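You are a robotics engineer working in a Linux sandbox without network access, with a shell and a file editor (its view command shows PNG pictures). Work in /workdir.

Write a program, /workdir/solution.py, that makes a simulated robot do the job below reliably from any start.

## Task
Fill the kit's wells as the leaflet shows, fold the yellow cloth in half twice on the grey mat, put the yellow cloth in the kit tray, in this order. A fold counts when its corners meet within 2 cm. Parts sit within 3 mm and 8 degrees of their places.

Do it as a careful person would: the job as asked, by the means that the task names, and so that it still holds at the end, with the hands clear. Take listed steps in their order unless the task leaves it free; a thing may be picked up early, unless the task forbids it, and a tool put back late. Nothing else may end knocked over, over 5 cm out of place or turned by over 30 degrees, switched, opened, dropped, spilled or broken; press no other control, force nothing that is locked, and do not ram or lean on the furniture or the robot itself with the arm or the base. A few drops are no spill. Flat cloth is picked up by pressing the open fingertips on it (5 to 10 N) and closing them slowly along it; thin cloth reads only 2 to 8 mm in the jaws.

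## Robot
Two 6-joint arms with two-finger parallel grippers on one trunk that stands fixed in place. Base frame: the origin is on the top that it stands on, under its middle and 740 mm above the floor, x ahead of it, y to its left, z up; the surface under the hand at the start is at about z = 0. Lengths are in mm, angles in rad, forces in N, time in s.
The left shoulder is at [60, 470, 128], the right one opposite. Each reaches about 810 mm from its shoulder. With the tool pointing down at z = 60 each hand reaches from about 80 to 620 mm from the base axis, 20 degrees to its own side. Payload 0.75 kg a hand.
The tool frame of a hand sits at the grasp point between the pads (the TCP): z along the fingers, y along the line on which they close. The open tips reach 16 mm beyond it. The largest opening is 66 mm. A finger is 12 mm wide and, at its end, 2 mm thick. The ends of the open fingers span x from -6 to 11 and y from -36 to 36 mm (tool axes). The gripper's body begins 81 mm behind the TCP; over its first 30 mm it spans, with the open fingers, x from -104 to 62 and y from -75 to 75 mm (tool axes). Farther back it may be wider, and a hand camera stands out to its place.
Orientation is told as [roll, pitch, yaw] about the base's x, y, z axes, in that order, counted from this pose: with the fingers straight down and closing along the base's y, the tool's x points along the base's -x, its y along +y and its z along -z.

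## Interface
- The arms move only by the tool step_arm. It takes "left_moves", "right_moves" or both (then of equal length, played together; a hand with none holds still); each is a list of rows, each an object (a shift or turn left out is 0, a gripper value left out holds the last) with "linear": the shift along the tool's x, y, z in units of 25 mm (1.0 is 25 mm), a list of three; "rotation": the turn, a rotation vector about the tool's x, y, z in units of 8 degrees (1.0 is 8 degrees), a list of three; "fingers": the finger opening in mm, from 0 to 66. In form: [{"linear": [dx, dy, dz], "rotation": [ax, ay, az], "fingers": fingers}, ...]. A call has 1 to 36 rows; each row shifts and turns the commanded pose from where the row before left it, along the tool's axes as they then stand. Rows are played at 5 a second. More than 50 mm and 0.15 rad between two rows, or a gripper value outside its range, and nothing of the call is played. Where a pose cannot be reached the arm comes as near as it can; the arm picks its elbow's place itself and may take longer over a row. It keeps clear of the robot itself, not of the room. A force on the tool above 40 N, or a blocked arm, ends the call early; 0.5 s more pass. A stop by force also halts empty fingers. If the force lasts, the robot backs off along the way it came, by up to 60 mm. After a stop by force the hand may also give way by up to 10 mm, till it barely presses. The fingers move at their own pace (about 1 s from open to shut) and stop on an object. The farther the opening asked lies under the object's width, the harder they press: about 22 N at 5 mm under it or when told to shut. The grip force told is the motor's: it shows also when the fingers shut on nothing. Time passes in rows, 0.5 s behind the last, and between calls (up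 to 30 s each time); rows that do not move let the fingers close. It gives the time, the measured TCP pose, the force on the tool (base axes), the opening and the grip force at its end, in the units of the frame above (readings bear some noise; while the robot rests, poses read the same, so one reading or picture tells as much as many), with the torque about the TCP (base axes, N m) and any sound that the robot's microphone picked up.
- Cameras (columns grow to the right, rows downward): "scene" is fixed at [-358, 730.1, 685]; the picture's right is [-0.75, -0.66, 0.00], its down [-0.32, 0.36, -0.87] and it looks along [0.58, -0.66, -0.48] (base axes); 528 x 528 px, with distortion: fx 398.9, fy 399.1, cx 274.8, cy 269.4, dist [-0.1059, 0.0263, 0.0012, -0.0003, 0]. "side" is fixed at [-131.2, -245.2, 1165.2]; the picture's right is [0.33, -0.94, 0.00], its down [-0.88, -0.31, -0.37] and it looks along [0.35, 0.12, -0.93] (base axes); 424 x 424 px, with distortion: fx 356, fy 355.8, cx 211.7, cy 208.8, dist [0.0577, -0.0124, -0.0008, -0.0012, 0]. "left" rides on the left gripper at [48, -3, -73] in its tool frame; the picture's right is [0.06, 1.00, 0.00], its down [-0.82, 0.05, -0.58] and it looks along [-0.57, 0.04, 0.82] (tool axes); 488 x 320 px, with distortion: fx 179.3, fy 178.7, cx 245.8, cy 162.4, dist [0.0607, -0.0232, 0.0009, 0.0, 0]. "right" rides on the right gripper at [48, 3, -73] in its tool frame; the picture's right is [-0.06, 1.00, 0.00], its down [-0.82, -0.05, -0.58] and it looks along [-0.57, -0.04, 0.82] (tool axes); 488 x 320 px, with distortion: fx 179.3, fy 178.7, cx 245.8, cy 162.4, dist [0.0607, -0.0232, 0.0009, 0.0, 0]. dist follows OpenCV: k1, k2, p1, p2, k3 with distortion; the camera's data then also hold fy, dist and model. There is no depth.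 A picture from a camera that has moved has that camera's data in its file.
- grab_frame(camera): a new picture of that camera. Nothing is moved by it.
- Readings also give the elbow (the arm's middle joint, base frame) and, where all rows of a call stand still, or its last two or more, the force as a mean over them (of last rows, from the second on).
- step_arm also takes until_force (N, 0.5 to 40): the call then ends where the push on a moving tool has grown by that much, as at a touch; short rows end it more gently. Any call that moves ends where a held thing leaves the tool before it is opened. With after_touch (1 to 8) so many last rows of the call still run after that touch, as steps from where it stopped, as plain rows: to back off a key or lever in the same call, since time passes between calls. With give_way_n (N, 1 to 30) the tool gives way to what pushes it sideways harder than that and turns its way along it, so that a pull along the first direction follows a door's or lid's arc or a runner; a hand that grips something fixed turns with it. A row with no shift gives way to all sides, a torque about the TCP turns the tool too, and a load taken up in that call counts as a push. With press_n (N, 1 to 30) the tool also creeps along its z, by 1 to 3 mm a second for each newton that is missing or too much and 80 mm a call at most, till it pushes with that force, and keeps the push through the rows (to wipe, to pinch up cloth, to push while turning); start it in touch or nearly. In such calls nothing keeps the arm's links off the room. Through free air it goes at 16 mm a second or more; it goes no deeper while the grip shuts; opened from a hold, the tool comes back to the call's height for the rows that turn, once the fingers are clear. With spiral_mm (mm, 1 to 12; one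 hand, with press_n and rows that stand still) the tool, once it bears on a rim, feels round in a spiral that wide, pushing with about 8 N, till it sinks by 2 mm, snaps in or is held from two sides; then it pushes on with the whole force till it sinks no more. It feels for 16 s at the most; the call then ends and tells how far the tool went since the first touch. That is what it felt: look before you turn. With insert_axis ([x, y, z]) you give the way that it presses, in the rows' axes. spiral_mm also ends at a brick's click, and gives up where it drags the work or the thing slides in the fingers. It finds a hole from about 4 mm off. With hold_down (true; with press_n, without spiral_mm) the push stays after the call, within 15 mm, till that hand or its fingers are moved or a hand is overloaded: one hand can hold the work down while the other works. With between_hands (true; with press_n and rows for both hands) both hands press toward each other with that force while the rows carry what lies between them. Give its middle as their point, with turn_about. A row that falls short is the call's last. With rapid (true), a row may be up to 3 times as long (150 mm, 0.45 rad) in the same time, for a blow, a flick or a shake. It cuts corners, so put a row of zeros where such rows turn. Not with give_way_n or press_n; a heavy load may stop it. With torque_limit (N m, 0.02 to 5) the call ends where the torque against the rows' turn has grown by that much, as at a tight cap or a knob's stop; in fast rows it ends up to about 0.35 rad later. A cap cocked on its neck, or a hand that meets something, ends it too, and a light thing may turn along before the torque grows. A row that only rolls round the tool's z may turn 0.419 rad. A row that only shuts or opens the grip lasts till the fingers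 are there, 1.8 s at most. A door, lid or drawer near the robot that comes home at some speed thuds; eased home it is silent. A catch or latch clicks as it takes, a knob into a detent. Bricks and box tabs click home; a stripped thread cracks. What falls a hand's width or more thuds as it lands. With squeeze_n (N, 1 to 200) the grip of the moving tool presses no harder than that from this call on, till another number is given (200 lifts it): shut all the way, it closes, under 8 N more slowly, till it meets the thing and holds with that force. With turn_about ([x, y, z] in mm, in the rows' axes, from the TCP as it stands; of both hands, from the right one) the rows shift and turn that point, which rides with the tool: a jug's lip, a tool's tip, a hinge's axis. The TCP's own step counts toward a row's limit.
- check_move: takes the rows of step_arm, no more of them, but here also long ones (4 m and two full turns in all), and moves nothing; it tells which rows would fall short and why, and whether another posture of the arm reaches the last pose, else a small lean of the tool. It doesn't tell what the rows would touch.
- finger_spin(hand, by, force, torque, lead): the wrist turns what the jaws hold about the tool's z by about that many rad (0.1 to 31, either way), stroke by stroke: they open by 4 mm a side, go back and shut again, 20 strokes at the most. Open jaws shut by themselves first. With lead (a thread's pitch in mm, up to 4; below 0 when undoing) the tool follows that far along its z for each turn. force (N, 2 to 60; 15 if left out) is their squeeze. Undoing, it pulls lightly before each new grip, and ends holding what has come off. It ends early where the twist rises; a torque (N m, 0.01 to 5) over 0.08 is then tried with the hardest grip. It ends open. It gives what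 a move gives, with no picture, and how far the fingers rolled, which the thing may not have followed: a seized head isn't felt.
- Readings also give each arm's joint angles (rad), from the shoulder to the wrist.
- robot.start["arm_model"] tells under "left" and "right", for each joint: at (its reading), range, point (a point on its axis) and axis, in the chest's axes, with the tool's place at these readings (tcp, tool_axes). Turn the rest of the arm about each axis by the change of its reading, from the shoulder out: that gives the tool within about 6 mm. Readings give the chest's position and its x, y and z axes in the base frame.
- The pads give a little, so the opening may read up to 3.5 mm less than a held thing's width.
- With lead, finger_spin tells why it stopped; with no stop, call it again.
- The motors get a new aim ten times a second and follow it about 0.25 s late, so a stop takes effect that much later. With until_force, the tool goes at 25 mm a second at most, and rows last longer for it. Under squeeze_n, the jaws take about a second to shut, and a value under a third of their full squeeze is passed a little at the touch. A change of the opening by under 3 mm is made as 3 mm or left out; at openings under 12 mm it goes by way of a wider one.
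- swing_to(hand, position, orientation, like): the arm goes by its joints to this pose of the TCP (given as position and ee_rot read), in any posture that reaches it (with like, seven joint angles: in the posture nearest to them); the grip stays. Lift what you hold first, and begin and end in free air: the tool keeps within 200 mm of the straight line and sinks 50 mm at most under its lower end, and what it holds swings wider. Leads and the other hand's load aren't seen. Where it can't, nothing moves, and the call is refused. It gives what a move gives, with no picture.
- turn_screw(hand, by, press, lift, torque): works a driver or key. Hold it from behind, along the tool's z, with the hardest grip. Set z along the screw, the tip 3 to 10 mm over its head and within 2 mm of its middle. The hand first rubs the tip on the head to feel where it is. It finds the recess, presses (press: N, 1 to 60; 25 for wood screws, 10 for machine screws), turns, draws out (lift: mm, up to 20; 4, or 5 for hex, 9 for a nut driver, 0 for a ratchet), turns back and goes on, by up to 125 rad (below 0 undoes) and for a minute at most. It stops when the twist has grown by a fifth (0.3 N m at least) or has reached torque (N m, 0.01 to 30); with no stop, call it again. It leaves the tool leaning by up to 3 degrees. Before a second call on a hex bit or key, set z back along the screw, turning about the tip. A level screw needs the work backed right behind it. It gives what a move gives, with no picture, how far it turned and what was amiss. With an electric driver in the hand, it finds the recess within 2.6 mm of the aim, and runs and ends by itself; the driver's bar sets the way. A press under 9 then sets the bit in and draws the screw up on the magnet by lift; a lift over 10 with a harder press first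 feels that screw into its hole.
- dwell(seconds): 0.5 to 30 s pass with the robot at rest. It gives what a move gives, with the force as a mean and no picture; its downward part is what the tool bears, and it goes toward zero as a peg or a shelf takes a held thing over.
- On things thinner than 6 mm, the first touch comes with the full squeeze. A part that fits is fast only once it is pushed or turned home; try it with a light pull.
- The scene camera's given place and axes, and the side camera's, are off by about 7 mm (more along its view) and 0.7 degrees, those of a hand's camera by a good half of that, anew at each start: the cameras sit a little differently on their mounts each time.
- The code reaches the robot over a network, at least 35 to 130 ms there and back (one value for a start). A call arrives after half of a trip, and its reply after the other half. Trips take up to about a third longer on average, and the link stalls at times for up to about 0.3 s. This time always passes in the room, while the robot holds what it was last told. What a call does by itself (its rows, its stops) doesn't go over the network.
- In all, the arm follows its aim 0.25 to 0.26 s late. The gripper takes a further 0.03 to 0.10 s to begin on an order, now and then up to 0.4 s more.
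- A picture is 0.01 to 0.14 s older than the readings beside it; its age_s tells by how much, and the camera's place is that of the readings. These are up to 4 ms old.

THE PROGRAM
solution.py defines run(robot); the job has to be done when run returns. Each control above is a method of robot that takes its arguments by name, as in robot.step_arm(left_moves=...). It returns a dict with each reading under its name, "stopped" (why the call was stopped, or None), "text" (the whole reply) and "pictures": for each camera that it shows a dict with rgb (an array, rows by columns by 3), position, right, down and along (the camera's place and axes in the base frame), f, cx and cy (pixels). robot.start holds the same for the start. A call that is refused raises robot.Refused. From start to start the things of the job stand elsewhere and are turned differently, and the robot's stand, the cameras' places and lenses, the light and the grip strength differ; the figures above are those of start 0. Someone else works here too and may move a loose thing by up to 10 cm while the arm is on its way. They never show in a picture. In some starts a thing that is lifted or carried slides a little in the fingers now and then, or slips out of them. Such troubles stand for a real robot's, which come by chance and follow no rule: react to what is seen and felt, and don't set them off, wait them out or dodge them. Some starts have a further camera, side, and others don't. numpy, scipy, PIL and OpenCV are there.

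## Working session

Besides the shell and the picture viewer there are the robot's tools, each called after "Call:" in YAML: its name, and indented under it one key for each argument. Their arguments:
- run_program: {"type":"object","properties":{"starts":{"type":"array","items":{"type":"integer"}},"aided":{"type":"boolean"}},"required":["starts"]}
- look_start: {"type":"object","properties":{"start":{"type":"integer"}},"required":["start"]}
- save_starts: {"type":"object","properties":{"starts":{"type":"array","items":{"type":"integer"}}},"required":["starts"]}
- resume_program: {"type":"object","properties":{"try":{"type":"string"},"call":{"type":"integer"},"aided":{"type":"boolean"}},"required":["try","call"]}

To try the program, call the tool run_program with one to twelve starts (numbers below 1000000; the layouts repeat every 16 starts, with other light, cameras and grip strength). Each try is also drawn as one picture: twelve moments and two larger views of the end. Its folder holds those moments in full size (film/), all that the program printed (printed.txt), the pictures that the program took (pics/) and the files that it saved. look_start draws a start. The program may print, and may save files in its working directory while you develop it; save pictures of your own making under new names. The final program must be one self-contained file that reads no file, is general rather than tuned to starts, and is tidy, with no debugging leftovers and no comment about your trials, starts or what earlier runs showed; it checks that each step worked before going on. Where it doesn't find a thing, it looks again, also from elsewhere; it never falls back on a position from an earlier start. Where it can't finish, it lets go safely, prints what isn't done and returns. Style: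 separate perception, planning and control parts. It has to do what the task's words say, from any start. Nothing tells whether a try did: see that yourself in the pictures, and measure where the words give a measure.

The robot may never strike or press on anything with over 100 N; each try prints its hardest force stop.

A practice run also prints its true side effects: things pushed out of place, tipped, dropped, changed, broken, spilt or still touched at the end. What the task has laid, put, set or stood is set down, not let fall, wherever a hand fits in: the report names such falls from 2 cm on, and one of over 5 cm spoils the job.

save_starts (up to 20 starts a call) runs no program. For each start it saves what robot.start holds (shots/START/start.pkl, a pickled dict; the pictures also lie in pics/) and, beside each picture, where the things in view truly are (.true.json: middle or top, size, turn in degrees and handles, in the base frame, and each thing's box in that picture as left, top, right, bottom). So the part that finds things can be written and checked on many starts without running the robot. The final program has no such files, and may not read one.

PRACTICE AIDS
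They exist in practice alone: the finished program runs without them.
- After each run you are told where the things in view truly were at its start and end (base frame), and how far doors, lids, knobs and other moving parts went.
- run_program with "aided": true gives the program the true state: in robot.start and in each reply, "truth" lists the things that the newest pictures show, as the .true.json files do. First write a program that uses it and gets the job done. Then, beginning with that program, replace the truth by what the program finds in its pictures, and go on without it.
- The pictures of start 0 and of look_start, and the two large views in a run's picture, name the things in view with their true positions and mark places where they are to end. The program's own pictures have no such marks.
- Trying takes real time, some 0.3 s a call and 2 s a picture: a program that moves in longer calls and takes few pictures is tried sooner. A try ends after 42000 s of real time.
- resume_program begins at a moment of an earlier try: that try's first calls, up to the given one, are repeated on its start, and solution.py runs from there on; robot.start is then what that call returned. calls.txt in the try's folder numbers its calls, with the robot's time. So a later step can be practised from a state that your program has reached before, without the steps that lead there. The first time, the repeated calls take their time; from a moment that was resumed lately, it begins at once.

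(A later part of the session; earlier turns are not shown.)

```bash
cd /workdir && cat src/10_geometry.py src/20_parts.py src/60_control.py
```

```text
"""Fill the cleaning kit's wells, fold the yellow cloth twice and lay it in the kit tray.

The file has five parts: geometry and the known shapes, perception, planning, control, and the job
that ties them together.  Lengths are in mm, angles in rad unless a name says otherwise.
"""
import copy
import itertools
from dataclasses import dataclass, field

import cv2
import numpy as np
from scipy.ndimage import gaussian_filter1d, map_coordinates, minimum_filter1d
from scipy.spatial import cKDTree
from scipy.spatial.transform import Rotation

# ======================================================================================
# Geometry and known shapes
# ======================================================================================

X, Y, Z = np.eye(3)
DEG = np.pi / 180
POINTING_DOWN = np.diag([-1.0, 1.0, -1.0])


class Unfinished(Exception):
    """A step of the job could not be done."""


def rotation(vector):
    return cv2.Rodrigues(np.asarray(vector, float))[0]


def rotation_vector(matrix):
    return Rotation.from_matrix(matrix).as_rotvec()


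def norm(vectors):
    return np.linalg.norm(vectors, axis=-1)


def unit(vectors):
    vectors = np.asarray(vectors, float)
    return vectors / np.maximum(norm(vectors), 1e-9)[..., None]


def wrap(angle):
    return (angle + np.pi) % (2 * np.pi) - np.pi


def heading(angle):
    """Level unit vectors at these angles from the x axis."""
    return np.stack([np.cos(angle), np.sin(angle), np.zeros_like(angle, float)], -1)


def bearing(vector):
    return np.arctan2(vector[1], vector[0])


def at_height(point, z):
    return np.array([point[0], point[1], z], float)


def grid(*axes):
    return np.array(list(itertools.product(*axes)), float)


class Pose:
    """A rigid placement; calling it maps points from its own frame to the outer one."""

    def __init__(self, p=(0, 0, 0), R=np.eye(3)):
        self.p, self.R = np.array(p, float), np.array(R, float)

    def __call__(self, points):
        return np.asarray(points, float) @ self.R.T + self.p

    def __mul__(self, other):
        return Pose(self(other.p), self.R @ other.R)

    def inverse(self):
        return Pose(-self.R.T @ self.p, self.R.T)

    def shifted(self, shift):
        return Pose(self.p + shift, self.R)

    def nudged(self, twist):
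        """Shifted by twist[:3] and turned about its own origin by twist[3:]."""
        return Pose(self.p + twist[:3], rotation(twist[3:]) @ self.R)

    @property
    def yaw(self):
        return bearing(self.R[:, 0])

    @property
    def facing(self):
        """The yaw of a tool pose: the way that the hand's camera looks."""
        return wrap(bearing(self.R[:, 1]) - np.pi / 2)


def placed(x, y, yaw):
    """The pose of a thing that stands on the table."""
    return Pose([x, y, 0], rotation(yaw * Z))


def tool_pose(position, yaw, pitch=0.0, roll=0.0):
    """A tool pose; with no pitch and roll the fingers point down, and the camera looks along yaw."""
    return Pose(position, Rotation.from_euler("xyz", [roll, pitch, yaw]).as_matrix() @ POINTING_DOWN)


def robust_fit(residuals, start, prior, spread, scale, rounds=5):
    """Gauss-Newton fit that plays down residuals beyond scale; prior and spread hold each unknown."""
    x = np.array(start, float)
    for _ in range(rounds):
        r = residuals(x)
        jacobian = np.array([residuals(x + step) - r for step in np.diag(spread * 1e-3)]).T * 1e3
        weight = 1 / (scale ** 2 + r ** 2) / 4
        hessian = jacobian.T @ (jacobian * weight[:, None]) + np.eye(len(x))
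        x = x - spread * np.linalg.solve(hessian, jacobian.T @ (weight * r) + (x - prior) / spread)
    return x


class Arm:
    """Kinematics of one arm, and the errors by which its true pose differs from the one read.

    The errors are six joint offsets, two bends under the arm's weight, the shift and tilt of its
    foot and the shift and turn of the hand's camera.
    """

    ERROR_SPREAD = np.r_[np.array([1.5, 1, 1, 3, 2, 3, 0.5, 0.5]) * DEG, 3, 3, 2, 0.2 * DEG, 0.2 * DEG,
                         4, 4, 4, np.full(3, 0.4 * DEG)]

    def __init__(self, model, chest):
        joints = [0, 1, 3, 4, 5, 6]
        shoulder, elbow, wrist = np.array(model["point"])[[1, 3, 5]]
        self.shoulder = shoulder + chest
        self.upper, self.fore = norm(elbow - shoulder), norm(wrist - elbow)
        self.hand = norm(model["tcp"] - wrist)
        outward = np.cross(model["axis"][1], Z)
        self.bend = np.arctan2((elbow - shoulder) @ outward, (elbow - shoulder)[2]) - model["at"][1]
        self.limits = np.array(model["range"])[joints]
        self.errors = np.zeros(len(self.ERROR_SPREAD))
        self.mount = None

    def elbow_and_wrist(self, q):
        outward = heading(q[0])
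        upper, fore = q[1] + self.bend, q[1] + q[2]
        elbow = self.shoulder + self.upper * (np.sin(upper) * outward + np.cos(upper) * Z)
        return elbow, elbow + self.fore * (np.sin(fore) * outward + np.cos(fore) * Z)

    def read_pose(self, q):
        """The tool pose that the robot tells at these joint angles."""
        R = (rotation(q[0] * Z) @ rotation((q[1] + q[2]) * Y)
             @ rotation(q[3] * Z) @ rotation(q[4] * Y) @ rotation(q[5] * Z))
        return Pose(self.elbow_and_wrist(q)[1] + self.hand * R[:, 2], R)

    def read_joints(self, pose):
        """Inverse of read_pose, elbow up and wrist bent down; the arm is stretched if too short."""
        wrist = pose.p - self.hand * pose.R[:, 2] - self.shoulder
        reach = norm(wrist)
        cosines = np.array([self.upper ** 2 + reach ** 2 - self.fore ** 2, self.fore ** 2 + reach ** 2 - self.upper ** 2])
        raised, lowered = np.arccos(np.clip(cosines / (2 * reach * np.array([self.upper, self.fore])), -1, 1))
        waist, slope = bearing(wrist), np.arccos(wrist[2] / reach)
        shoulder, fore = slope - raised - self.bend, slope + lowered
        W = (rotation(waist * Z) @ rotation(fore * Y)).T @ pose.R
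        return np.array([waist, shoulder, fore - shoulder, np.arctan2(W[1, 2], W[0, 2]),
                         np.arccos(np.clip(W[2, 2], -1, 1)), np.arctan2(W[2, 1], -W[2, 0])])

    def levers(self, q):
        """How far the arm's weight hangs out from the shoulder and from the elbow, about 0 to 1."""
        fore = np.sin(q[1] + q[2])
        return np.array([0.6 * np.sin(q[1] + self.bend) + 0.4 * fore, fore])

    def joint_errors(self, q, errors):
        return errors[:6] + np.r_[0, errors[6:8] * (self.levers(q) - [0.5, 0.9]), 0, 0, 0]

    def foot_error(self, errors):
        tilt = rotation([errors[11], errors[12], 0])
        return Pose(errors[8:11] + self.shoulder - tilt @ self.shoulder, tilt)

    def true_pose(self, q, errors=None):
        errors = self.errors if errors is None else errors
        return self.foot_error(errors) * self.read_pose(q + self.joint_errors(q, errors))

    def true_mount(self, errors=None):
        """The hand camera's pose in the tool frame."""
        return self.mount.nudged((self.errors if errors is None else errors)[13:])

    def joints(self, pose):
        """The joint readings at which the tool truly has this pose."""
        q = self.read_joints(self.foot_error(self.errors).inverse() * pose)
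        return q - self.joint_errors(q, self.errors)

    def margin(self, q):
        """The least angle left to a joint's end, a stretched elbow or a straight wrist."""
        return min((q - self.limits[:, 0]).min(), (self.limits[:, 1] - q).min(),
                   q[2] - self.bend - 0.2, q[4] - 0.2, 2.0 - abs(q[3]))

    def within_reach(self, q):
        return np.clip(q, np.maximum(self.limits[:, 0] + 0.02, [-9, -9, self.bend + 0.1, -9, -9, -9]), self.limits[:, 1] - 0.02)

    def surface(self, q, body):
        """Points on the forearm, and those of body, given in the tool frame, at these joint angles."""
        elbow, wrist = self.elbow_and_wrist(q)
        side = np.cross(Z, heading(q[0]))
        under = unit(np.cross(wrist - elbow, side))
        forearm = np.linspace(elbow, wrist, 14)[:, None] + 35 * np.array([side, -side, under, -under])
        return np.r_[self.true_pose(q)(body), forearm.reshape(-1, 3)]


# A finger's cross-sections in the tool frame: z, least x, greatest x, thickness beyond the opening.
FINGER_SECTIONS = [(16, -1, 9, 2), (-10, -10, 17, 12), (-40, -20, 34, 24), (-70, -20, 30, 24)]
# A finger as the hand's camera sees it: two convex pieces, with y counted from the opening.
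FINGER_PIECES = np.array([[(9.3, 0, 16.3), (-1, 0, 16.3), (9.3, 2, 16.3), (15, 11, -10), (17.5, 17, -27), (-25, 5, -60), (0, 30, -55)],
                          [(17, 14, -20), (17.5, 17, -27), (20, 30, -36), (17, 60, -40), (-20, 110, -58), (-25, 5, -60), (0, 5, -20)]])
TIP = np.array([4.0, 0.0, 16.0])
PAD = np.array([4.0, 0.0, 10.0])
FULL_GAP = 66.0

TRAY_RIM = np.array([133.4, 127.8, 30.4])
TRAY_FOOT = np.array([130.2, 126.1, 5.0])
TRAY_INSIDE = np.array([129.2, 123.5])
TRAY_FLOOR = 4.0
FOAM_FRONT, FOAM_TOP = 65.7, 28.5
WELLS_X = 100.5
MAT_HALF = np.array([310.0, 460.0, 0.0])
LEAFLET_HALF = np.array([96.5, 210.0, 0.0])
LEAFLET_HEIGHT = 265.0
CLOTH_SIDE = 300.0


def hand_points(gap):
    """Points on those faces of a hand that can meet something, in the tool frame."""
    sections = np.array(FINGER_SECTIONS[::-1], float)
    fingers = []
    for z in (16, 7, -2, -11, -21, -32, -44, -57):
        low, high, thick = (np.interp(z, sections[:, 0], column) for column in sections.T[1:])
        sides = gap / 2 + np.linspace(0, thick, 2 + int(thick / 13))
        fingers.append(grid(np.linspace(low, high, 2 + int((high - low) / 13)), np.r_[sides, -sides], [z]))
    wrist = [48 * heading(np.arange(12) * np.pi / 6) + z * Z for z in (-125, -160, -195, -230)]
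    return np.concatenate(fingers + wrist + [grid(np.linspace(-22, 28, 5), np.linspace(-78, 78, 13), [-72]),
                                             grid([40, 52, 64], [-18, -6, 6, 18], [-68]),
                                             grid(np.linspace(-112, -36, 7), np.linspace(-33, 33, 6), [-85]),
                                             grid([-112, 66], [-30, 0, 30], [-115, -145])])


@dataclass(eq=False)
class Part:
    """A round part of the kit and its well.

    The profile runs from the foot up: height, radius, and the colour of the band below that height.
    The mark is the colour by which the part is found.
    """
    name: str
    well_y: float
    well_radius: float
    grip_height: float
    mark: str
    profile: list

    def __post_init__(self):
        self.heights, self.radii = np.array([ring[:2] for ring in self.profile], float).T
        self.height, self.radius = self.heights[-1], self.radii.max()
        self.well = Pose([WELLS_X, self.well_y, TRAY_FLOOR])

    def radius_at(self, z):
        return np.interp(z, self.heights, self.radii, left=0, right=0)

    def colour_at(self, z):
        return self.profile[np.clip(np.searchsorted(self.heights, z), 1, len(self.profile) - 1)][2]

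    def rings(self, heights, spokes=12, beyond=0.0):
        """Points round the part at these heights, on its surface or so far beyond it."""
        z, angle = grid(heights, np.arange(spokes) * 2 * np.pi / spokes).T
        return (self.radius_at(z)[:, None] + beyond) * heading(angle) + z[:, None] * Z

    def is_clear(self, points, eye, reaches, room):
        """Whether the line from each point toward the eye stays that much outside the part at these reaches."""
        line = points[:, None] + unit(eye - points)[:, None] * reaches[:, None]
        inside = (line[..., 2] > 0) & (line[..., 2] < self.height)
        return ~(inside & (norm(line[..., :2]) < self.radius_at(line[..., 2]) + room)).any(1)


# In the order of the leaflet's steps.
PARTS = [
    Part("swab tube", -57.6, 13.73, 62, "purple",
         [(0, 12.1, "pale"), (1, 13.1, "pale"), (71.7, 13.1, "pale"), (83.5, 13.1, "purple")]),
    Part("air blower", -9.6, 19.85, 38, "black",
         [(0, 16.1, "black"), (3.5, 17, "black"), (7.5, 17.9, "black"), (12.3, 18.7, "black"), (18, 19.1, "black"),
          (23.6, 19.2, "black"), (29.3, 18.8, "black"), (35, 18, "black"), (40.7, 16.6, "black"), (45.4, 15, "black"),
          (50.2, 12.7, "black"), (54, 10.1, "black"), (57.8, 6.1, "black"), (65.5, 6.1, "steel"), (69.5, 3, "steel"),
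          (97.3, 1.5, "steel")]),
    Part("dust brush", -99.4, 11.16, 41, "red",
         [(0, 9, "red"), (1, 10, "red"), (37.6, 10, "red"), (50.4, 9.5, "steel"), (69, 11.7, "black")]),
    Part("spray bottle", 98.6, 17.28, 52, "green",
         [(0, 15.6, "pale"), (1, 16.6, "pale"), (65.3, 16.6, "pale"), (76.7, 10.5, "pale"), (99.5, 10.5, "green")]),
    Part("putty jar", 45.4, 22.95, 37, "orange",
         [(0, 21, "rust"), (1, 22, "rust"), (8.6, 22, "rust"), (30, 22, "pale"), (44.7, 22, "orange")]),
]


# ======================================================================================
# Control: moving the hands
# ======================================================================================

ROW_SHIFT, ROW_TURN, MOST_ROWS = 25.0, 8 * DEG, 36
OTHER = {"left": "right", "right": "left"}


class Hand:
    """One arm as it is driven: where it is, and what it has been told.

    The joints stop short of their aim by their friction and hang below it by the arm's weight, so
    the pose that is commanded leads the wanted one by both.
    """

    PLAY = np.array([4.5, 8, 8, 0.5, 1, 5]) * 1e-3

    def __init__(self, name, start):
        self.name = name
        self.arm = Arm(start["arm_model"][name], np.array(start["chest position"]))
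        self.take(start)
        self.arm.mount = self.read.inverse() * View(start["pictures"][name]).read_pose
        self.command = self.read
        self.lead, self.bias = np.zeros(6), np.zeros(6)
        self.aim = self.joints

    def take(self, reply):
        roll, pitch, yaw = reply[self.name + "_ee_rot"]
        self.read = tool_pose(reply[self.name + "_position"], yaw, pitch, roll)
        self.joints = self.arm.read_joints(self.read)
        self.gap = reply[self.name + "_finger_gap"]
        self.force = np.array(reply[self.name + "_wrist_force"])

    @property
    def pose(self):
        """Where the tool truly is."""
        return self.arm.true_pose(self.joints)

    @property
    def goal(self):
        """Where the tool was last meant to be."""
        return self.arm.true_pose(self.aim)

    def sag(self, q):
        return np.array([0, 0.002 + 0.018 * self.arm.levers(q)[0], 0.010, 0, 0, 0])

    def rows_to(self, q):
        """The rows that bring the joints from their last aim to q, each with the pose it commands."""
        self.lead = np.clip(self.lead + 5 * (q - self.aim), -self.PLAY, self.PLAY)
        self.aim = q
        target = self.arm.read_pose(self.arm.within_reach(q + self.lead + self.bias - self.sag(q)))
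        step = self.command.inverse() * target
        self.command = target
        return {"linear": (step.p / ROW_SHIFT).tolist(), "rotation": (rotation_vector(step.R) / ROW_TURN).tolist()}

    def restart(self, command):
        """Goes on from where the joints are, the robot's commanded pose being this one."""
        self.command, self.aim = command, self.joints
        self.lead, self.bias = np.zeros(6), np.zeros(6)

    def accept(self):
        """Takes the place where the joints have come to rest as their aim, without moving them."""
        self.bias = self.arm.read_joints(self.command) - self.joints - self.lead + self.sag(self.joints)
        self.aim = self.joints


class Driver:
    """Plays paths of true tool poses on the robot and takes pictures."""

    def __init__(self, robot):
        self.robot = robot
        self.hands = {name: Hand(name, robot.start) for name in ("left", "right")}
        self.arms = {name: hand.arm for name, hand in self.hands.items()}
        self.fixed_cameras = [name for name in robot.start["pictures"] if name not in self.hands]

    def take(self, reply):
        for hand in self.hands.values():
            hand.take(reply)
        return reply

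    def look(self, camera):
        view = View(self.robot.grab_frame(camera=camera)["pictures"][camera])
        if camera in self.hands:
            hand = self.hands[camera]
            view.hand, view.gap = camera, hand.gap
            view.joints = hand.arm.read_joints(view.read_pose * hand.arm.mount.inverse())
            view.pose = hand.arm.true_pose(view.joints) * hand.arm.true_mount()
            view.hide_fingers(hand.arm.true_mount())
            other = self.hands[OTHER[camera]]
            view.hide_small(other.arm.surface(other.joints, hand_points(other.gap)), 16)
        return view

    def synchronise(self, name):
        """Makes the commanded pose known again, by a swing to where the hand is."""
        hand = self.hands[name]
        hand.restart(hand.arm.read_pose(hand.arm.within_reach(hand.joints - hand.sag(hand.joints))))
        angles = Rotation.from_matrix(hand.command.R @ POINTING_DOWN).as_euler("xyz")
        try:
            self.take(self.robot.swing_to(hand=name, position=hand.command.p.tolist(), orientation=angles.tolist()))
        except self.robot.Refused:
            LOG("refused sync")

    def play(self, paths, gaps=None, **options):
        """Plays lists of joint angles, one for each row, and gives why that was stopped, if it was.

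        gaps gives a hand's opening, or a list of openings for the rows.
        """
        count = max(len(path) for path in paths.values())
        for first in range(0, count, MOST_ROWS):
            moves, commanded = {}, {}
            for name, path in paths.items():
                hand, rows = self.hands[name], []
                commanded[name] = [hand.command]
                for index in range(first, min(first + MOST_ROWS, count)):
                    rows.append(hand.rows_to(path[min(index, len(path) - 1)]))
                    commanded[name].append(hand.command)
                    if gaps and name in gaps:
                        openings = np.atleast_1d(gaps[name])
                        rows[-1]["fingers"] = float(np.clip(openings[min(index, len(openings) - 1)], 0, FULL_GAP))
                moves[name + "_moves"] = rows
            reply = self.take(self.robot.step_arm(**moves, **options))
            stopped = reply["stopped"]
            if stopped or "press_n" in options:
                for name in paths:
                    hand = self.hands[name]
                    on_line = stopped and "on the row's line" in stopped
                    hand.restart(nearest_on_path(commanded[name], hand.read.p) if on_line else hand.read)
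                return stopped
            short = [name for name in paths if any(key.startswith(name + " hand out of reach") for key in reply)]
            for name in short:
                LOG("SHORT", [v for k, v in reply.items() if "out of reach" in k])
                self.synchronise(name)
            if short:
                return "out of reach"
        return None

    def move(self, routes, speed=200.0, gaps=None, rest=0, **options):
        """Moves hands together along straight lines through poses, and waits rest rows."""
        routes = {name: [self.hands[name].goal] + (route if isinstance(route, list) else [route]) for name, route in routes.items()}
        paths = joint_paths(self.arms, routes, speed)
        return self.play({name: path + path[-1:] * rest for name, path in paths.items()}, gaps, **options)

    def swing(self, scene, name, pose, gap):
        """Takes a hand that stands free to a pose, keeping clear of all things and of the other arm."""
        hand, other = self.hands[name], self.hands[OTHER[name]]
        body = hand_points(max(gap, hand.gap))
        rows = free_swing(hand.arm, scene, hand.aim, hand.arm.joints(pose), body, other.arm.surface(other.joints, hand_points(other.gap)))
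        return self.play({name: rows}, {name: gap})

    def settle(self, goals, point=TIP, tolerance=0.6, tries=3):
        """Corrects hands that stand free near their goals till a point of the tool is within tolerance sideways."""
        for _ in range(tries):
            for name in goals:
                self.hands[name].accept()
            off = {name: goal for name, goal in goals.items()
                   if norm((self.hands[name].pose(point) - goal(point)) * [1, 1, 0.3]) > tolerance}
            if not off:
                return
            self.move(off, speed=20)

    def grip(self, gaps, **options):
        """Opens or shuts fingers where the hands stand."""
        self.take(self.robot.step_arm(**{name + "_moves": [{"fingers": float(gap)}] for name, gap in gaps.items()}, **options))

    def slide_fingers(self, sides, gap, **options):
        """Opens or shuts hands slowly, moving each so that its finger on one side (1 or -1, along y) stays put."""
        hands = {name: self.hands[name] for name in sides}
        starts = {name: hand.goal * Pose(sides[name] * hand.gap / 2 * Y) for name, hand in hands.items()}
        for _ in range(4):
            count = 2 + int(max(abs(gap - hand.gap) for hand in hands.values()) / 4.5)
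            openings = {name: np.r_[np.linspace(hand.gap, gap, count)[1:], gap] for name, hand in hands.items()}
            paths = {name: [hand.arm.joints(starts[name] * Pose(-sides[name] * opening / 2 * Y)) for opening in openings[name]]
                     for name, hand in hands.items()}
            if not self.play(paths, openings, **options):
                return

    def pinch(self, name, side):
        """Presses the open fingertips, just above the table, onto cloth, and shuts them along it."""
        hand = self.hands[name]
        push = {"press_n": 6, "insert_axis": (-Z @ hand.pose.R).tolist()}
        self.play({name: [hand.aim] * 3}, **push)
        hand.accept()
        self.slide_fingers({name: side}, 0, **push)
        LOG("pinched", hand.pose(TIP), hand.force, hand.gap)


class Worker:
    """Moves one hand about among the things on the table."""

    def __init__(self, driver, scene, name):
        self.driver, self.scene, self.name = driver, scene, name
        self.hand = driver.hands[name]
        self.load = np.zeros((0, 3))

    def move(self, route, gap=None, **options):
        return self.driver.move({self.name: route}, gaps=None if gap is None else {self.name: gap}, **options)

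    def travel(self, goal, gap=None, without=()):
        """Brings the hand over all things to the goal, or as near above it as there is room."""
        body = np.r_[hand_points(gap or self.hand.gap), hand_points(self.hand.gap), self.load]
        route = route_over(self.hand.arm, self.scene, self.hand.goal, goal, body, 14, without)
        if route[0].p[2] > self.hand.goal.p[2] + 3:
            self.move(route[0], speed=120)
        return self.move(route[1:], gap)

    def look_round(self, spots, gap=None, without=()):
        """Views of these spots of the table, each from two sides and from above all parts."""
        views = []
        for spot in spots:
            for pose in lookouts(self.hand.arm, spot):
                self.travel(pose, gap, without)
                views.append(self.driver.look(self.name))
        return views
```

```bash
cd /workdir && cat src/50_paths.py src/45_find_cloth.py src/80_job.py src/82_kit.py
```

```text
# ======================================================================================
# Planning: paths
# ======================================================================================

def between(arm, start, end):
    """A function that gives the poses on the straight way from start (0) to end (1), and the turn on it.

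    The tool spins about its own axis the way round that the wrist allows.
    """
    swing = np.cross(start.R[:, 2], end.R[:, 2])
    swing = unit(swing) * np.arctan2(norm(swing), start.R[:, 2] @ end.R[:, 2])
    spin = rotation_vector((rotation(swing) @ start.R).T @ end.R)[2]
    first, last = arm.joints(start), arm.joints(end)
    allowed = (last[5] - first[5]) - (last[0] - first[0])
    spin += 2 * np.pi * np.round((allowed - spin) / (2 * np.pi))

    def pose(share):
        return Pose(start.p + share * (end.p - start.p), rotation(share * swing) @ start.R @ rotation(share * spin * Z))
    return pose, np.hypot(norm(swing), spin)


def nearest_on_path(poses, point):
    """The pose on the lines through these poses that lies nearest to a point."""
    options = []
    for start, end in zip(poses, poses[1:]):
        line = end.p - start.p
        share = np.clip((point - start.p) @ line / max(line @ line, 1e-9), 0, 1)
        options.append(Pose(start.p + share * line, start.R @ rotation(share * rotation_vector(start.R.T @ end.R))))
    return min(options, key=lambda pose: norm(pose.p - point))


def joint_paths(arms, routes, speed):
    """Joint angles for each row of routes that are passed together, leg by leg, easing in and out."""
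    count = max(len(route) for route in routes.values())
    routes = {name: route + route[-1:] * (count - len(route)) for name, route in routes.items()}
    legs, rows = [], []
    for index in range(count - 1):
        ways = {name: between(arms[name], *route[index:index + 2]) for name, route in routes.items()}
        length = max(norm(route[index + 1].p - route[index].p) for route in routes.values())
        legs.append({name: way[0] for name, way in ways.items()})
        rows.append(max(length / min(speed / 5, 42), max(way[1] for way in ways.values()) / 0.12, 1e-6))
    ends = np.r_[0, np.cumsum(rows)]
    pace = np.ones(int(np.ceil(ends[-1])) + (ends[-1] > 1))
    pace[[0, -1]] = 0.5
    paths = {name: [] for name in routes}
    for time in np.cumsum(pace) / pace.sum() * ends[-1]:
        index = min(np.searchsorted(ends, time) - 1, count - 2)
        for name, path in paths.items():
            path.append(arms[name].joints(legs[index][name]((time - ends[index]) / rows[index])))
    return paths


# ======================================================================================
# Planning: keeping clear of things
# ======================================================================================

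# The robot's own mast and arm feet: x, y, radius and height.
ROBOT_FOOTPRINTS = [(0, 0, 51, 42), (0, 0, 45, 120), (-18, 0, 38, 600), (60, 470, 108, 200), (60, -470, 108, 200)]


def round_things(scene, points, margin, without):
    """Upright cylinders, as x, y, radius and height, that make up the robot and the parts within a margin of the points."""
    discs = list(ROBOT_FOOTPRINTS)
    for part, pose in scene.parts.items():
        if part not in without:
            lean = norm(pose.R[:2, 2])
            for z in np.linspace(part.height, 0, 9):
                radius = max(part.radius_at(z - 8 * (z > 8)), 5)
                discs.append((*pose(z * Z)[:2], radius, pose(z * Z)[2] + lean * radius))
    discs = np.array(discs, float)
    outside = np.maximum(points.min(0)[:2] - discs[:, :2], discs[:, :2] - points.max(0)[:2]).max(1)
    return discs[(outside < discs[:, 2] + margin) & (points[:, 2].min() < discs[:, 3] + margin)]


def needed_lift(scene, points, margin, without=()):
    """How far each set of points has to rise to keep a margin from all on the table."""
    flat = points.reshape(-1, 3)
    top = np.full(len(flat), -float(margin))
    if scene.tray not in without:
        on_tray = (abs(scene.tray.inverse()(flat)[:, :2]) < TRAY_RIM[:2] + margin).all(1)
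        top[on_tray] = TRAY_RIM[2]
    x, y, _ = abs(scene.leaflet.inverse()(flat)).T - (margin + 4)
    top = np.maximum(top, np.where((y < LEAFLET_HALF[1]) & (x < LEAFLET_HALF[0]), LEAFLET_HEIGHT * (1 - np.maximum(x, 0) / LEAFLET_HALF[0]), -margin))
    for x, y, radius, height in round_things(scene, flat, margin, without):
        near = (flat[:, 0] - x) ** 2 + (flat[:, 1] - y) ** 2 < (radius + margin) ** 2
        top[near] = np.maximum(top[near], height)
    return np.maximum(top + margin - flat[:, 2], 0).reshape(points.shape[:-1]).max(-1)


def room_for(scene, points, without=(), most=16.0):
    """The margin, from 0 to most, that each set of points keeps from all on the table; 0 too if it dips into the table."""
    flat = points.reshape(-1, 3)
    z = flat[:, 2]
    room = np.where(z < 0, 0, most)
    if scene.tray not in without:
        room = np.minimum(room, (abs(scene.tray.inverse()(flat)) - TRAY_RIM).max(1))
    x, y, _ = abs(scene.leaflet.inverse()(flat)).T - 4
    slope = LEAFLET_HEIGHT / LEAFLET_HALF[0]
    room = np.minimum(room, np.max([y - LEAFLET_HALF[1], z - LEAFLET_HEIGHT, (z - LEAFLET_HEIGHT + slope * x) / np.hypot(1, slope)], 0))
    for x, y, radius, height in round_things(scene, flat, most, without):
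        room = np.minimum(room, np.maximum(np.hypot(flat[:, 0] - x, flat[:, 1] - y) - radius, z - height))
    return np.maximum(room, 0).reshape(points.shape[:-1]).min(-1)


def room_beside(other, points, most=16.0):
    """The same for the margin from the points on the other arm."""
    distances = cKDTree(other).query(points, distance_upper_bound=most + 15)[0]
    return np.clip(distances.min(-1) - 14, 0, most)


def route_over(arm, scene, start, end, body, margin, without=(), via=None):
    """Poses from above start to above end, as low as the points of body, in the tool frame, can pass."""
    way, turn = between(arm, start, end)
    shares = np.linspace(0, 1, 3 + int(max(norm(end.p - start.p), 100 * turn) / 15))
    bend = np.zeros(3) if via is None else via
    poses = [way(share).shifted(np.sin(np.pi * share) * bend) for share in shares]
    lifts = needed_lift(scene, np.array([pose(body) for pose in poses]), margin, without)
    heights = np.array([pose.p[2] for pose in poses]) + lifts
    apart = np.maximum(abs(np.arange(len(poses))[:, None] - np.arange(len(poses))) - 2, 0)
    heights = (heights - 18 * apart).max(1)
    return [Pose(at_height(pose.p, z), pose.R) for pose, z in zip(poses, heights)]


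def lowest_route(arm, scene, start, end, body, margin, without=()):
    """Of the straight route and some bent ones within reach, the one that stays lowest."""
    aside = unit(np.cross(end.p - start.p, Z))
    routes = [route_over(arm, scene, start, end, body, margin, without, bend * aside) for bend in (0, 25, -25, 50, -50, 85, -85)]

    def cost(route):
        points = np.array([pose.p for pose in route])
        beyond_reach = min(arm.margin(arm.joints(pose)) for pose in route) < 0
        return 1e3 * beyond_reach + points[:, 2].max() + points[:, 2].mean() + 0.1 * norm(np.diff(points, axis=0)).sum()
    return min(routes, key=cost)


def swing_rows(arm, postures):
    """Joint angles for each row of a swing that takes the joints evenly from each posture to the next."""
    rows = []
    for start, end in zip(postures, postures[1:]):
        poses = [arm.read_pose(q) for q in np.linspace(start, end, 6)]
        steps = [first.inverse() * second for first, second in zip(poses, poses[1:])]
        count = 5 * max(max(norm(step.p) / 42, norm(rotation_vector(step.R)) / 0.125) for step in steps)
        rows += list(np.linspace(start, end, int(count) + 2)[1:])
    return rows


def free_swing(arm, scene, start, end, body, other):
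    """The rows of a swing from one posture to another, by way of higher and drawn-back poses if room needs that."""
    def retreat(q, rise, back):
        pose = arm.true_pose(q)
        return arm.within_reach(arm.joints(pose.shifted(rise * Z + back * unit((arm.shoulder - pose.p) * [1, 1, 0]))))

    def room(rows):
        points = np.array([arm.surface(q, body) for q in rows])
        return np.min([room_for(scene, points), room_beside(other, points), points[..., 2].min(1) - 30], 0).min()

    enough, best = min(room([start, end]), 14) - 1, (-np.inf, None)
    for first, last in itertools.product([(0, 0), (70, 0), (70, 90), (160, 0), (160, 160)], repeat=2):
        rows = swing_rows(arm, [start] + [retreat(q, *way) for q, way in ((start, first), (end, last)) if any(way)] + [end])
        best = max(best, (room(rows), rows), key=lambda option: option[0])
        if best[0] >= enough:
            break
    if best[0] < min(enough, 3):
        raise Unfinished("there is no clear way for a hand")
    return best[1]


# ======================================================================================
# Planning: grasps
# ======================================================================================

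YAWS = np.arange(-180, 180, 15) * DEG


def open_gap(part):
    return min(2 * part.radius_at(part.grip_height) + 20, FULL_GAP)


def release_gap(part):
    return max(2 * part.radius_at(part.grip_height), 2 * part.radii[-1]) + 9


def merits(arm, scene, poses, gap, without):
    """How good each tool pose is, by its room and by the arm's ease there and above it; very low if impossible."""
    room = room_for(scene, np.array([pose(hand_points(gap)) for pose in poses]), without)
    joints = np.array([arm.joints(pose) for pose in poses])
    ease = np.array([min(arm.margin(q), arm.margin(arm.joints(pose.shifted(70 * Z)))) for q, pose in zip(joints, poses)])
    return room + 12 * np.minimum(ease, 0.35) - 1e3 * ((room < 2) | (ease < 0.03)), joints


def plan_transfer(arm, scene, part):
    """The best tool pose to grasp a standing part with, and the part's pose in its well that goes with it."""
    standing, best = scene.parts[part], (-500, None, None)
    for pitch in np.array([0, -12, 12, -25, -38, -50]) * DEG:
        grasps = [tool_pose(standing(part.grip_height * Z), yaw, pitch) * Pose(-PAD) for yaw in YAWS]
        seats = [scene.tray * part.well * placed(0, 0, yaw) for yaw in YAWS]
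        hold = tool_pose(part.grip_height * Z, 0, pitch) * Pose(-PAD)
        picking, from_joints = merits(arm, scene, grasps, open_gap(part), [part])
        placing, to_joints = merits(arm, scene, [seat * hold for seat in seats], release_gap(part), [part, scene.tray])
        merit = picking[:, None] + placing - 2 * abs(from_joints[:, 5:] - to_joints[:, 5]) - 10 * abs(pitch) - 0.5 * abs(to_joints[:, 5])
        pick, place = np.unravel_index(merit.argmax(), merit.shape)
        if merit[pick, place] > best[0]:
            best = merit[pick, place], grasps[pick], seats[place]
    if best[1] is None:
        raise Unfinished(f"the hand can't get at the {part.name}")
    return best[1:]


# Spots from which views take in all the table that the right hand works on.
SEARCH_SPOTS = np.array([(380, -380, 0), (320, -60, 0), (150, -220, 0), (260, 120, 0), (330, -540, 0), (520, -330, 0)], float)


def lookouts(arm, spot):
    """Two tool poses from which the hand's camera sees a spot of the table from different sides."""
    outward, chosen = bearing(spot - arm.shoulder), []
    for turn in (-35 * DEG, 35 * DEG):
        options = [tool_pose(at_height(spot - back * heading(outward + turn * share), 215), outward + turn * share, pitch * DEG)
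                   for back, pitch, share in ((30, 5, 1), (90, -10, 1), (160, -25, 0.6), (260, -35, 0.3))]
        chosen += [pose for pose in options if arm.margin(arm.joints(pose)) > 0.08 and norm((pose.p - arm.shoulder)[:2]) > 200][:1]
    return chosen


# ======================================================================================
# Perception: the cloth
# ======================================================================================

@dataclass(eq=False)
class Corner:
    """A corner of the cloth's outline: its tip, the ways along its two edges, and how much it looks like one of the cloth's own."""
    tip: np.ndarray
    edges: np.ndarray
    merit: float = 1.0
    place: int = 0

    @property
    def inward(self):
        return unit(self.edges.sum(0))


class Outline:
    """The outline of the cloth within a square round a spot, each place as the views from most nearly above show it."""

    def __init__(self, views, scene, spot, half, cell, height=1.5):
        self.origin, count = at_height(spot, height) - [half, half, 0], int(2 * half / cell)
        axis = (np.arange(count) + 0.5) * cell - 0.5
        points = self.origin + np.stack(np.meshgrid(axis, axis, [0]), -1)[:, :, 0]
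        values, weights = [], []
        for view in views:
            pixels, sight = view.project(points).astype(np.float32), points - view.pose.p
            values.append(cv2.remap(view.yellowness, pixels, None, cv2.INTER_LINEAR))
            weights.append(view.lookup(view.hidden, pixels)[1] * (300 * sight[..., 2] / norm(sight) ** 2) ** 16)
        best = np.max(weights, 0)
        value = np.average(values, 0, np.array(weights) + 1e-30)
        value[(best == 0) | (abs(scene.leaflet.inverse()(points)) < LEAFLET_HALF + 9 * Z).all(-1)] = 0
        size = (int(count * cell),) * 2
        self.unseen = cv2.copyMakeBorder(cv2.resize(np.uint8(best == 0), size)[1:-1, 1:-1], 1, 1, 1, 1, cv2.BORDER_CONSTANT, value=1)
        sheen = (value > 0.18) & (abs(scene.mat.inverse()(points)) < MAT_HALF + [-8, -8, 99]).all(-1)
        value = np.maximum(value, 0.6 * cv2.erode(np.uint8(sheen), np.ones((3, 3)), iterations=int(4 / cell)))
        mask = np.uint8(cv2.resize(value.astype(np.float32), size, interpolation=cv2.INTER_CUBIC) > 0.45)
        contours = cv2.findContours(mask, cv2.RETR_EXTERNAL, cv2.CHAIN_APPROX_NONE)[0]
        contour = max(contours, key=cv2.contourArea, default=np.zeros((1, 1, 2), np.int32))
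        self.area = cv2.contourArea(contour)
        self.mask = cv2.drawContours(np.zeros_like(mask), [contour], 0, 1, -1)
        self.centre = self.origin * [1, 1, 0] + np.r_[np.argwhere(self.mask).mean(0)[::-1], 0]
        self.points = self.origin * [1, 1, 0] + self.evened(contour[::-1, 0])
        self.sure = self.at(cv2.dilate(self.unseen, np.ones((7, 7))), self.points) == 0

    @staticmethod
    def evened(contour):
        """Points 1 mm apart on a closed line of cells."""
        line = gaussian_filter1d(contour.astype(float), 1, axis=0, mode="wrap")
        line = np.r_[line, line[:1]]
        run = np.r_[0, np.cumsum(norm(np.diff(line, axis=0)))]
        steps = np.arange(0, max(run[-1], 1))
        return np.c_[np.interp(steps, run, line[:, 0]), np.interp(steps, run, line[:, 1]), 0 * steps]

    def at(self, image, points):
        cells = np.clip(np.rint(points - self.origin).astype(int), 0, len(image) - 1)
        return image[cells[..., 1], cells[..., 0]]

    def along(self, place, steps):
        return self.points[(place + np.asarray(steps)) % len(self.points)]

    def corners(self):
        """The outline's outward corners, anticlockwise; the first edge of each leads on, the second back."""
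        places = np.arange(len(self.points))
        ahead, behind = (unit(self.along(places, step) - self.points) for step in (12, -12))
        opening = np.arctan2(np.cross(ahead, behind)[:, 2], (ahead * behind).sum(1)) % (2 * np.pi)
        sharpest = (opening == minimum_filter1d(opening, 31, mode="wrap")) & (opening < 150 * DEG)
        return [self.corner(place) for place in np.flatnonzero(sharpest & minimum_filter1d(self.sure, 31, mode="wrap"))]

    def corner(self, place):
        arms = np.array([self.along(place, sign * np.arange(4, 27)) for sign in (1, -1)])
        middles, edges = arms.mean(1), unit(arms[:, 12:].mean(1) - arms[:, :11].mean(1))
        angle = np.arctan2(np.cross(*edges)[2], edges[0] @ edges[1]) % (2 * np.pi)
        crooked = abs(np.cross(arms - middles[:, None], edges[:, None])[..., 2]).mean()
        blunt = abs(np.cross(self.points[place] - middles, edges)[:, 2]).mean()
        merit = np.exp(-((angle - 88 * DEG) / (30 * DEG)) ** 2 - (crooked / 0.8) ** 2 - (blunt / 3.5) ** 2)
        corner = Corner(self.points[place], edges, merit, place)
        corner.facts = np.array([angle / DEG, crooked, blunt])
        return corner

    def corner_near(self, point, reach):
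        return min((corner for corner in self.corners() if norm(corner.tip - point) < reach),
                   key=lambda corner: norm(corner.tip - point) - reach * corner.merit, default=None)

    def four_corners(self):
        """The corners that lie farthest out toward those of the least rectangle round the outline, anticlockwise."""
        turn = cv2.minAreaRect(self.points[:, :2].astype(np.float32))[2] * DEG
        return [self.corner((self.points @ way).argmax()) for way in heading(turn + (np.arange(4) + 0.5) * np.pi / 2)]

    def sides(self):
        """The distances between the four corners, and how far the outline strays from the lines between them."""
        tips = np.array([corner.tip for corner in self.four_corners()])
        lines = np.roll(tips, -1, 0) - tips
        beyond = np.cross(self.points[:, None] - tips, unit(lines))[..., 2].max(1)
        return norm(lines), abs(beyond).max()


# ======================================================================================
# The job
# ======================================================================================

# Poses from which the hands look the table over, high above all on it: x, y, z, yaw and pitch in degrees.
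SURVEY = [{"left": (270, 300, 300, -30, 10), "right": (230, -270, 300, 0, 15)},
          {"left": (340, 330, 240, 10, 20), "right": (330, -400, 250, -10, 20)},
          {"left": (290, 260, 190, -50, -10), "right": (330, -330, 200, 55, 10)},
          {"left": (240, 230, 260, -90, 5), "right": (230, -290, 165, 90, 5)},
          {"left": (250, 240, 170, -150, 10), "right": (250, -170, 165, 115, 15)},
          {"left": (290, 200, 190, -115, -15), "right": (270, -100, 230, 60, 10)},
          {"left": (280, 70, 170, -95, -10), "right": (230, -230, 165, 30, 15)},
          {"left": (170, 70, 200, -60, -5), "right": (190, -300, 190, -15, -15)}]


def survey(driver):
    """Looks the table over with both hands and calibrates them; gives the scene and the views."""
    for name in driver.hands:
        driver.synchronise(name)
    driver.move({name: Pose(at_height(hand.pose.p - 30 * X, max(hand.pose.p[2], 280)), hand.pose.R) for name, hand in driver.hands.items()},
                gaps=dict.fromkeys(driver.hands, FULL_GAP))
    views, mounts = [], {name: [] for name in driver.hands}
    for stop in SURVEY:
        driver.move({name: tool_pose(spot[:3], spot[3] * DEG, spot[4] * DEG) for name, spot in stop.items()}, rest=1)
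        for name in stop:
            views.append(driver.look(name))
            mounts[name].append(driver.hands[name].read.inverse() * views[-1].read_pose)
    for name, arm in driver.arms.items():
        arm.mount = Pose(np.mean([m.p for m in mounts[name]], 0), Rotation.from_matrix([m.R for m in mounts[name]]).mean().as_matrix())
    for view in views:
        arm = driver.arms[view.hand]
        view.joints = arm.read_joints(view.read_pose * arm.mount.inverse())
    scene, miss = calibrate(driver.arms, views)
    return scene, views, miss


# ======================================================================================
# The job: filling the wells
# ======================================================================================

class Kit(Worker):
    """Puts the parts into their wells with the right hand."""

    def __init__(self, driver, scene):
        super().__init__(driver, scene, "right")

    def fill(self, part):
        for _ in range(6):
            grasp, seat = plan_transfer(self.hand.arm, self.scene, part)
            hold = self.pick(part, grasp)
            if hold and self.insert(part, hold, self.scene.tray.inverse() * seat):
                return
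            self.find_again(part)
        raise Unfinished(f"the {part.name} is not in its well")

    def find_again(self, part):
        """Looks for a part near where it was, then all over the table."""
        self.load = np.zeros((0, 3))
        last = self.scene.parts.pop(part).p
        self.move(Pose(at_height(self.hand.goal.p, max(self.hand.goal.p[2], 140)), self.hand.goal.R), speed=120)
        views = []
        for spots in ([last], SEARCH_SPOTS[:2], SEARCH_SPOTS[2:]):
            views += self.look_round(spots, FULL_GAP)
            pose = search_part(views, part, self.scene)
            LOG("again", part.name, pose and pose.p)
            if pose:
                self.scene.parts[part] = pose
                return
        raise Unfinished(f"the {part.name} can't be found")

    def aim_at(self, part, grasp):
        """Looks at the part, and gives the grasp moved to where it stands; None if it is gone."""
        pose = fit_resting_part([self.driver.look("right")], part, self.scene.parts[part])
        if pose is None:
            return None
        shift, self.scene.parts[part] = pose.p - self.scene.parts[part].p, pose
        LOG("aim", part.name, shift)
        return grasp.shifted(shift)

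    def pick(self, part, grasp):
        """Grasps a standing part; gives its pose in the tool frame, or None."""
        self.travel(grasp.shifted((part.height - part.grip_height + 20) * Z), open_gap(part))
        grasp = self.aim_at(part, grasp)
        if grasp is None:
            return None
        self.driver.settle({"right": grasp.shifted((self.hand.goal.p[2] - grasp.p[2]) * Z)}, tolerance=2.5)
        if self.move(grasp, speed=70):
            return None
        grasp = self.aim_at(part, grasp)
        if grasp is None:
            return None
        self.driver.settle({"right": grasp}, tolerance=1.1)
        hold = self.hand.pose.inverse() * placed(*self.scene.parts[part].p[:2], grasp.facing)
        self.driver.grip({"right": 0})
        LOG("gripped", self.hand.gap, hold(part.grip_height * Z))
        if abs(self.hand.gap + 3 - 2 * part.radius_at(part.grip_height)) > 9:
            self.driver.grip({"right": open_gap(part)})
            return None
        return hold.shifted(-hold(part.grip_height * Z)[1] * Y)

    def insert(self, part, hold, seat):
        """Carries the held part to its seat, given in the tray's frame, and lets go there; tells if it is in."""
        driver, scene, hand = self.driver, self.scene, self.hand
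        above = seat.shifted((FOAM_TOP + 13 - TRAY_FLOOR) * Z)
        lookout = above.shifted(-66 * X * (part.mark == "black"))
        self.load = hold(part.rings(np.linspace(0, part.height, 6)))
        route = lowest_route(hand.arm, scene, hand.goal.shifted(8 * Z), scene.tray * above * hold.inverse(),
                             np.r_[hand_points(hand.gap), self.load], 10, [part])
        self.move(route[0], speed=60) or self.move(route[1:] + [scene.tray * lookout * hold.inverse()], speed=130)
        for attempt in range(8):
            scene.parts[part] = hand.pose * hold
            hold = hand.gap > 1.5 and self.line_up(part, hold, above)
            if not hold:
                return False
            self.lower(scene.tray * seat * hold.inverse())
            foot = (scene.tray * seat).inverse()((hand.pose * hold).p)
            LOG("down", foot, hand.force, hand.gap)
            if foot[2] < 6:
                break
            self.move([scene.tray * pose * hold.inverse() for pose in (above, lookout)], speed=40)
        else:
            raise Unfinished("jam")
        driver.grip({"right": release_gap(part)})
        self.load = np.zeros((0, 3))
        scene.parts[part] = scene.tray * seat
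        self.move(hand.goal.shifted((part.height - part.grip_height + 22) * Z), speed=100)
        return True

    def line_up(self, part, hold, above):
        """Measures the held part and the tray, and sets the part's foot over its well; gives how it is held."""
        view = self.driver.look("right")
        seen = fit_held_part(view, part, self.hand.pose, hold)
        if seen is None:
            return None
        LOG("held", seen.p - hold.p, rotation_vector(seen.R @ hold.R.T) / DEG, self.hand.gap)
        hold = seen
        for other, pose in {**self.scene.parts, part: self.hand.pose * hold}.items():
            view.hide(pose(other.rings(other.heights)))
        tray = fit_tray(view, self.scene.tray)
        if tray is None:
            raise Unfinished("no tray")
        LOG("tray", tray.p - self.scene.tray.p)
        self.scene.tray = tray
        goal = tray * above * hold.inverse()
        if norm(goal.p - self.hand.pose.p) > 4:
            self.move(goal, speed=70)
        self.driver.settle({"right": goal}, hold.p, 1.2, 2)
        LOG("lined", self.hand.pose(hold.p) - goal(hold.p))
        return hold

    def lower(self, seated):
        """Lowers the held part into its well, in steps that are each aimed anew till it is at the rim."""
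        rim = FOAM_TOP - TRAY_FLOOR
        for height in (rim + 8, rim + 4):
            self.hand.accept()
            self.move(seated.shifted(height * Z), speed=20)
            LOG("step", self.hand.pose(TIP) - seated(TIP))
        self.hand.accept()
        self.move([seated.shifted((rim + 1) * Z), seated.shifted(-6 * Z)], speed=22, until_force=5)
```

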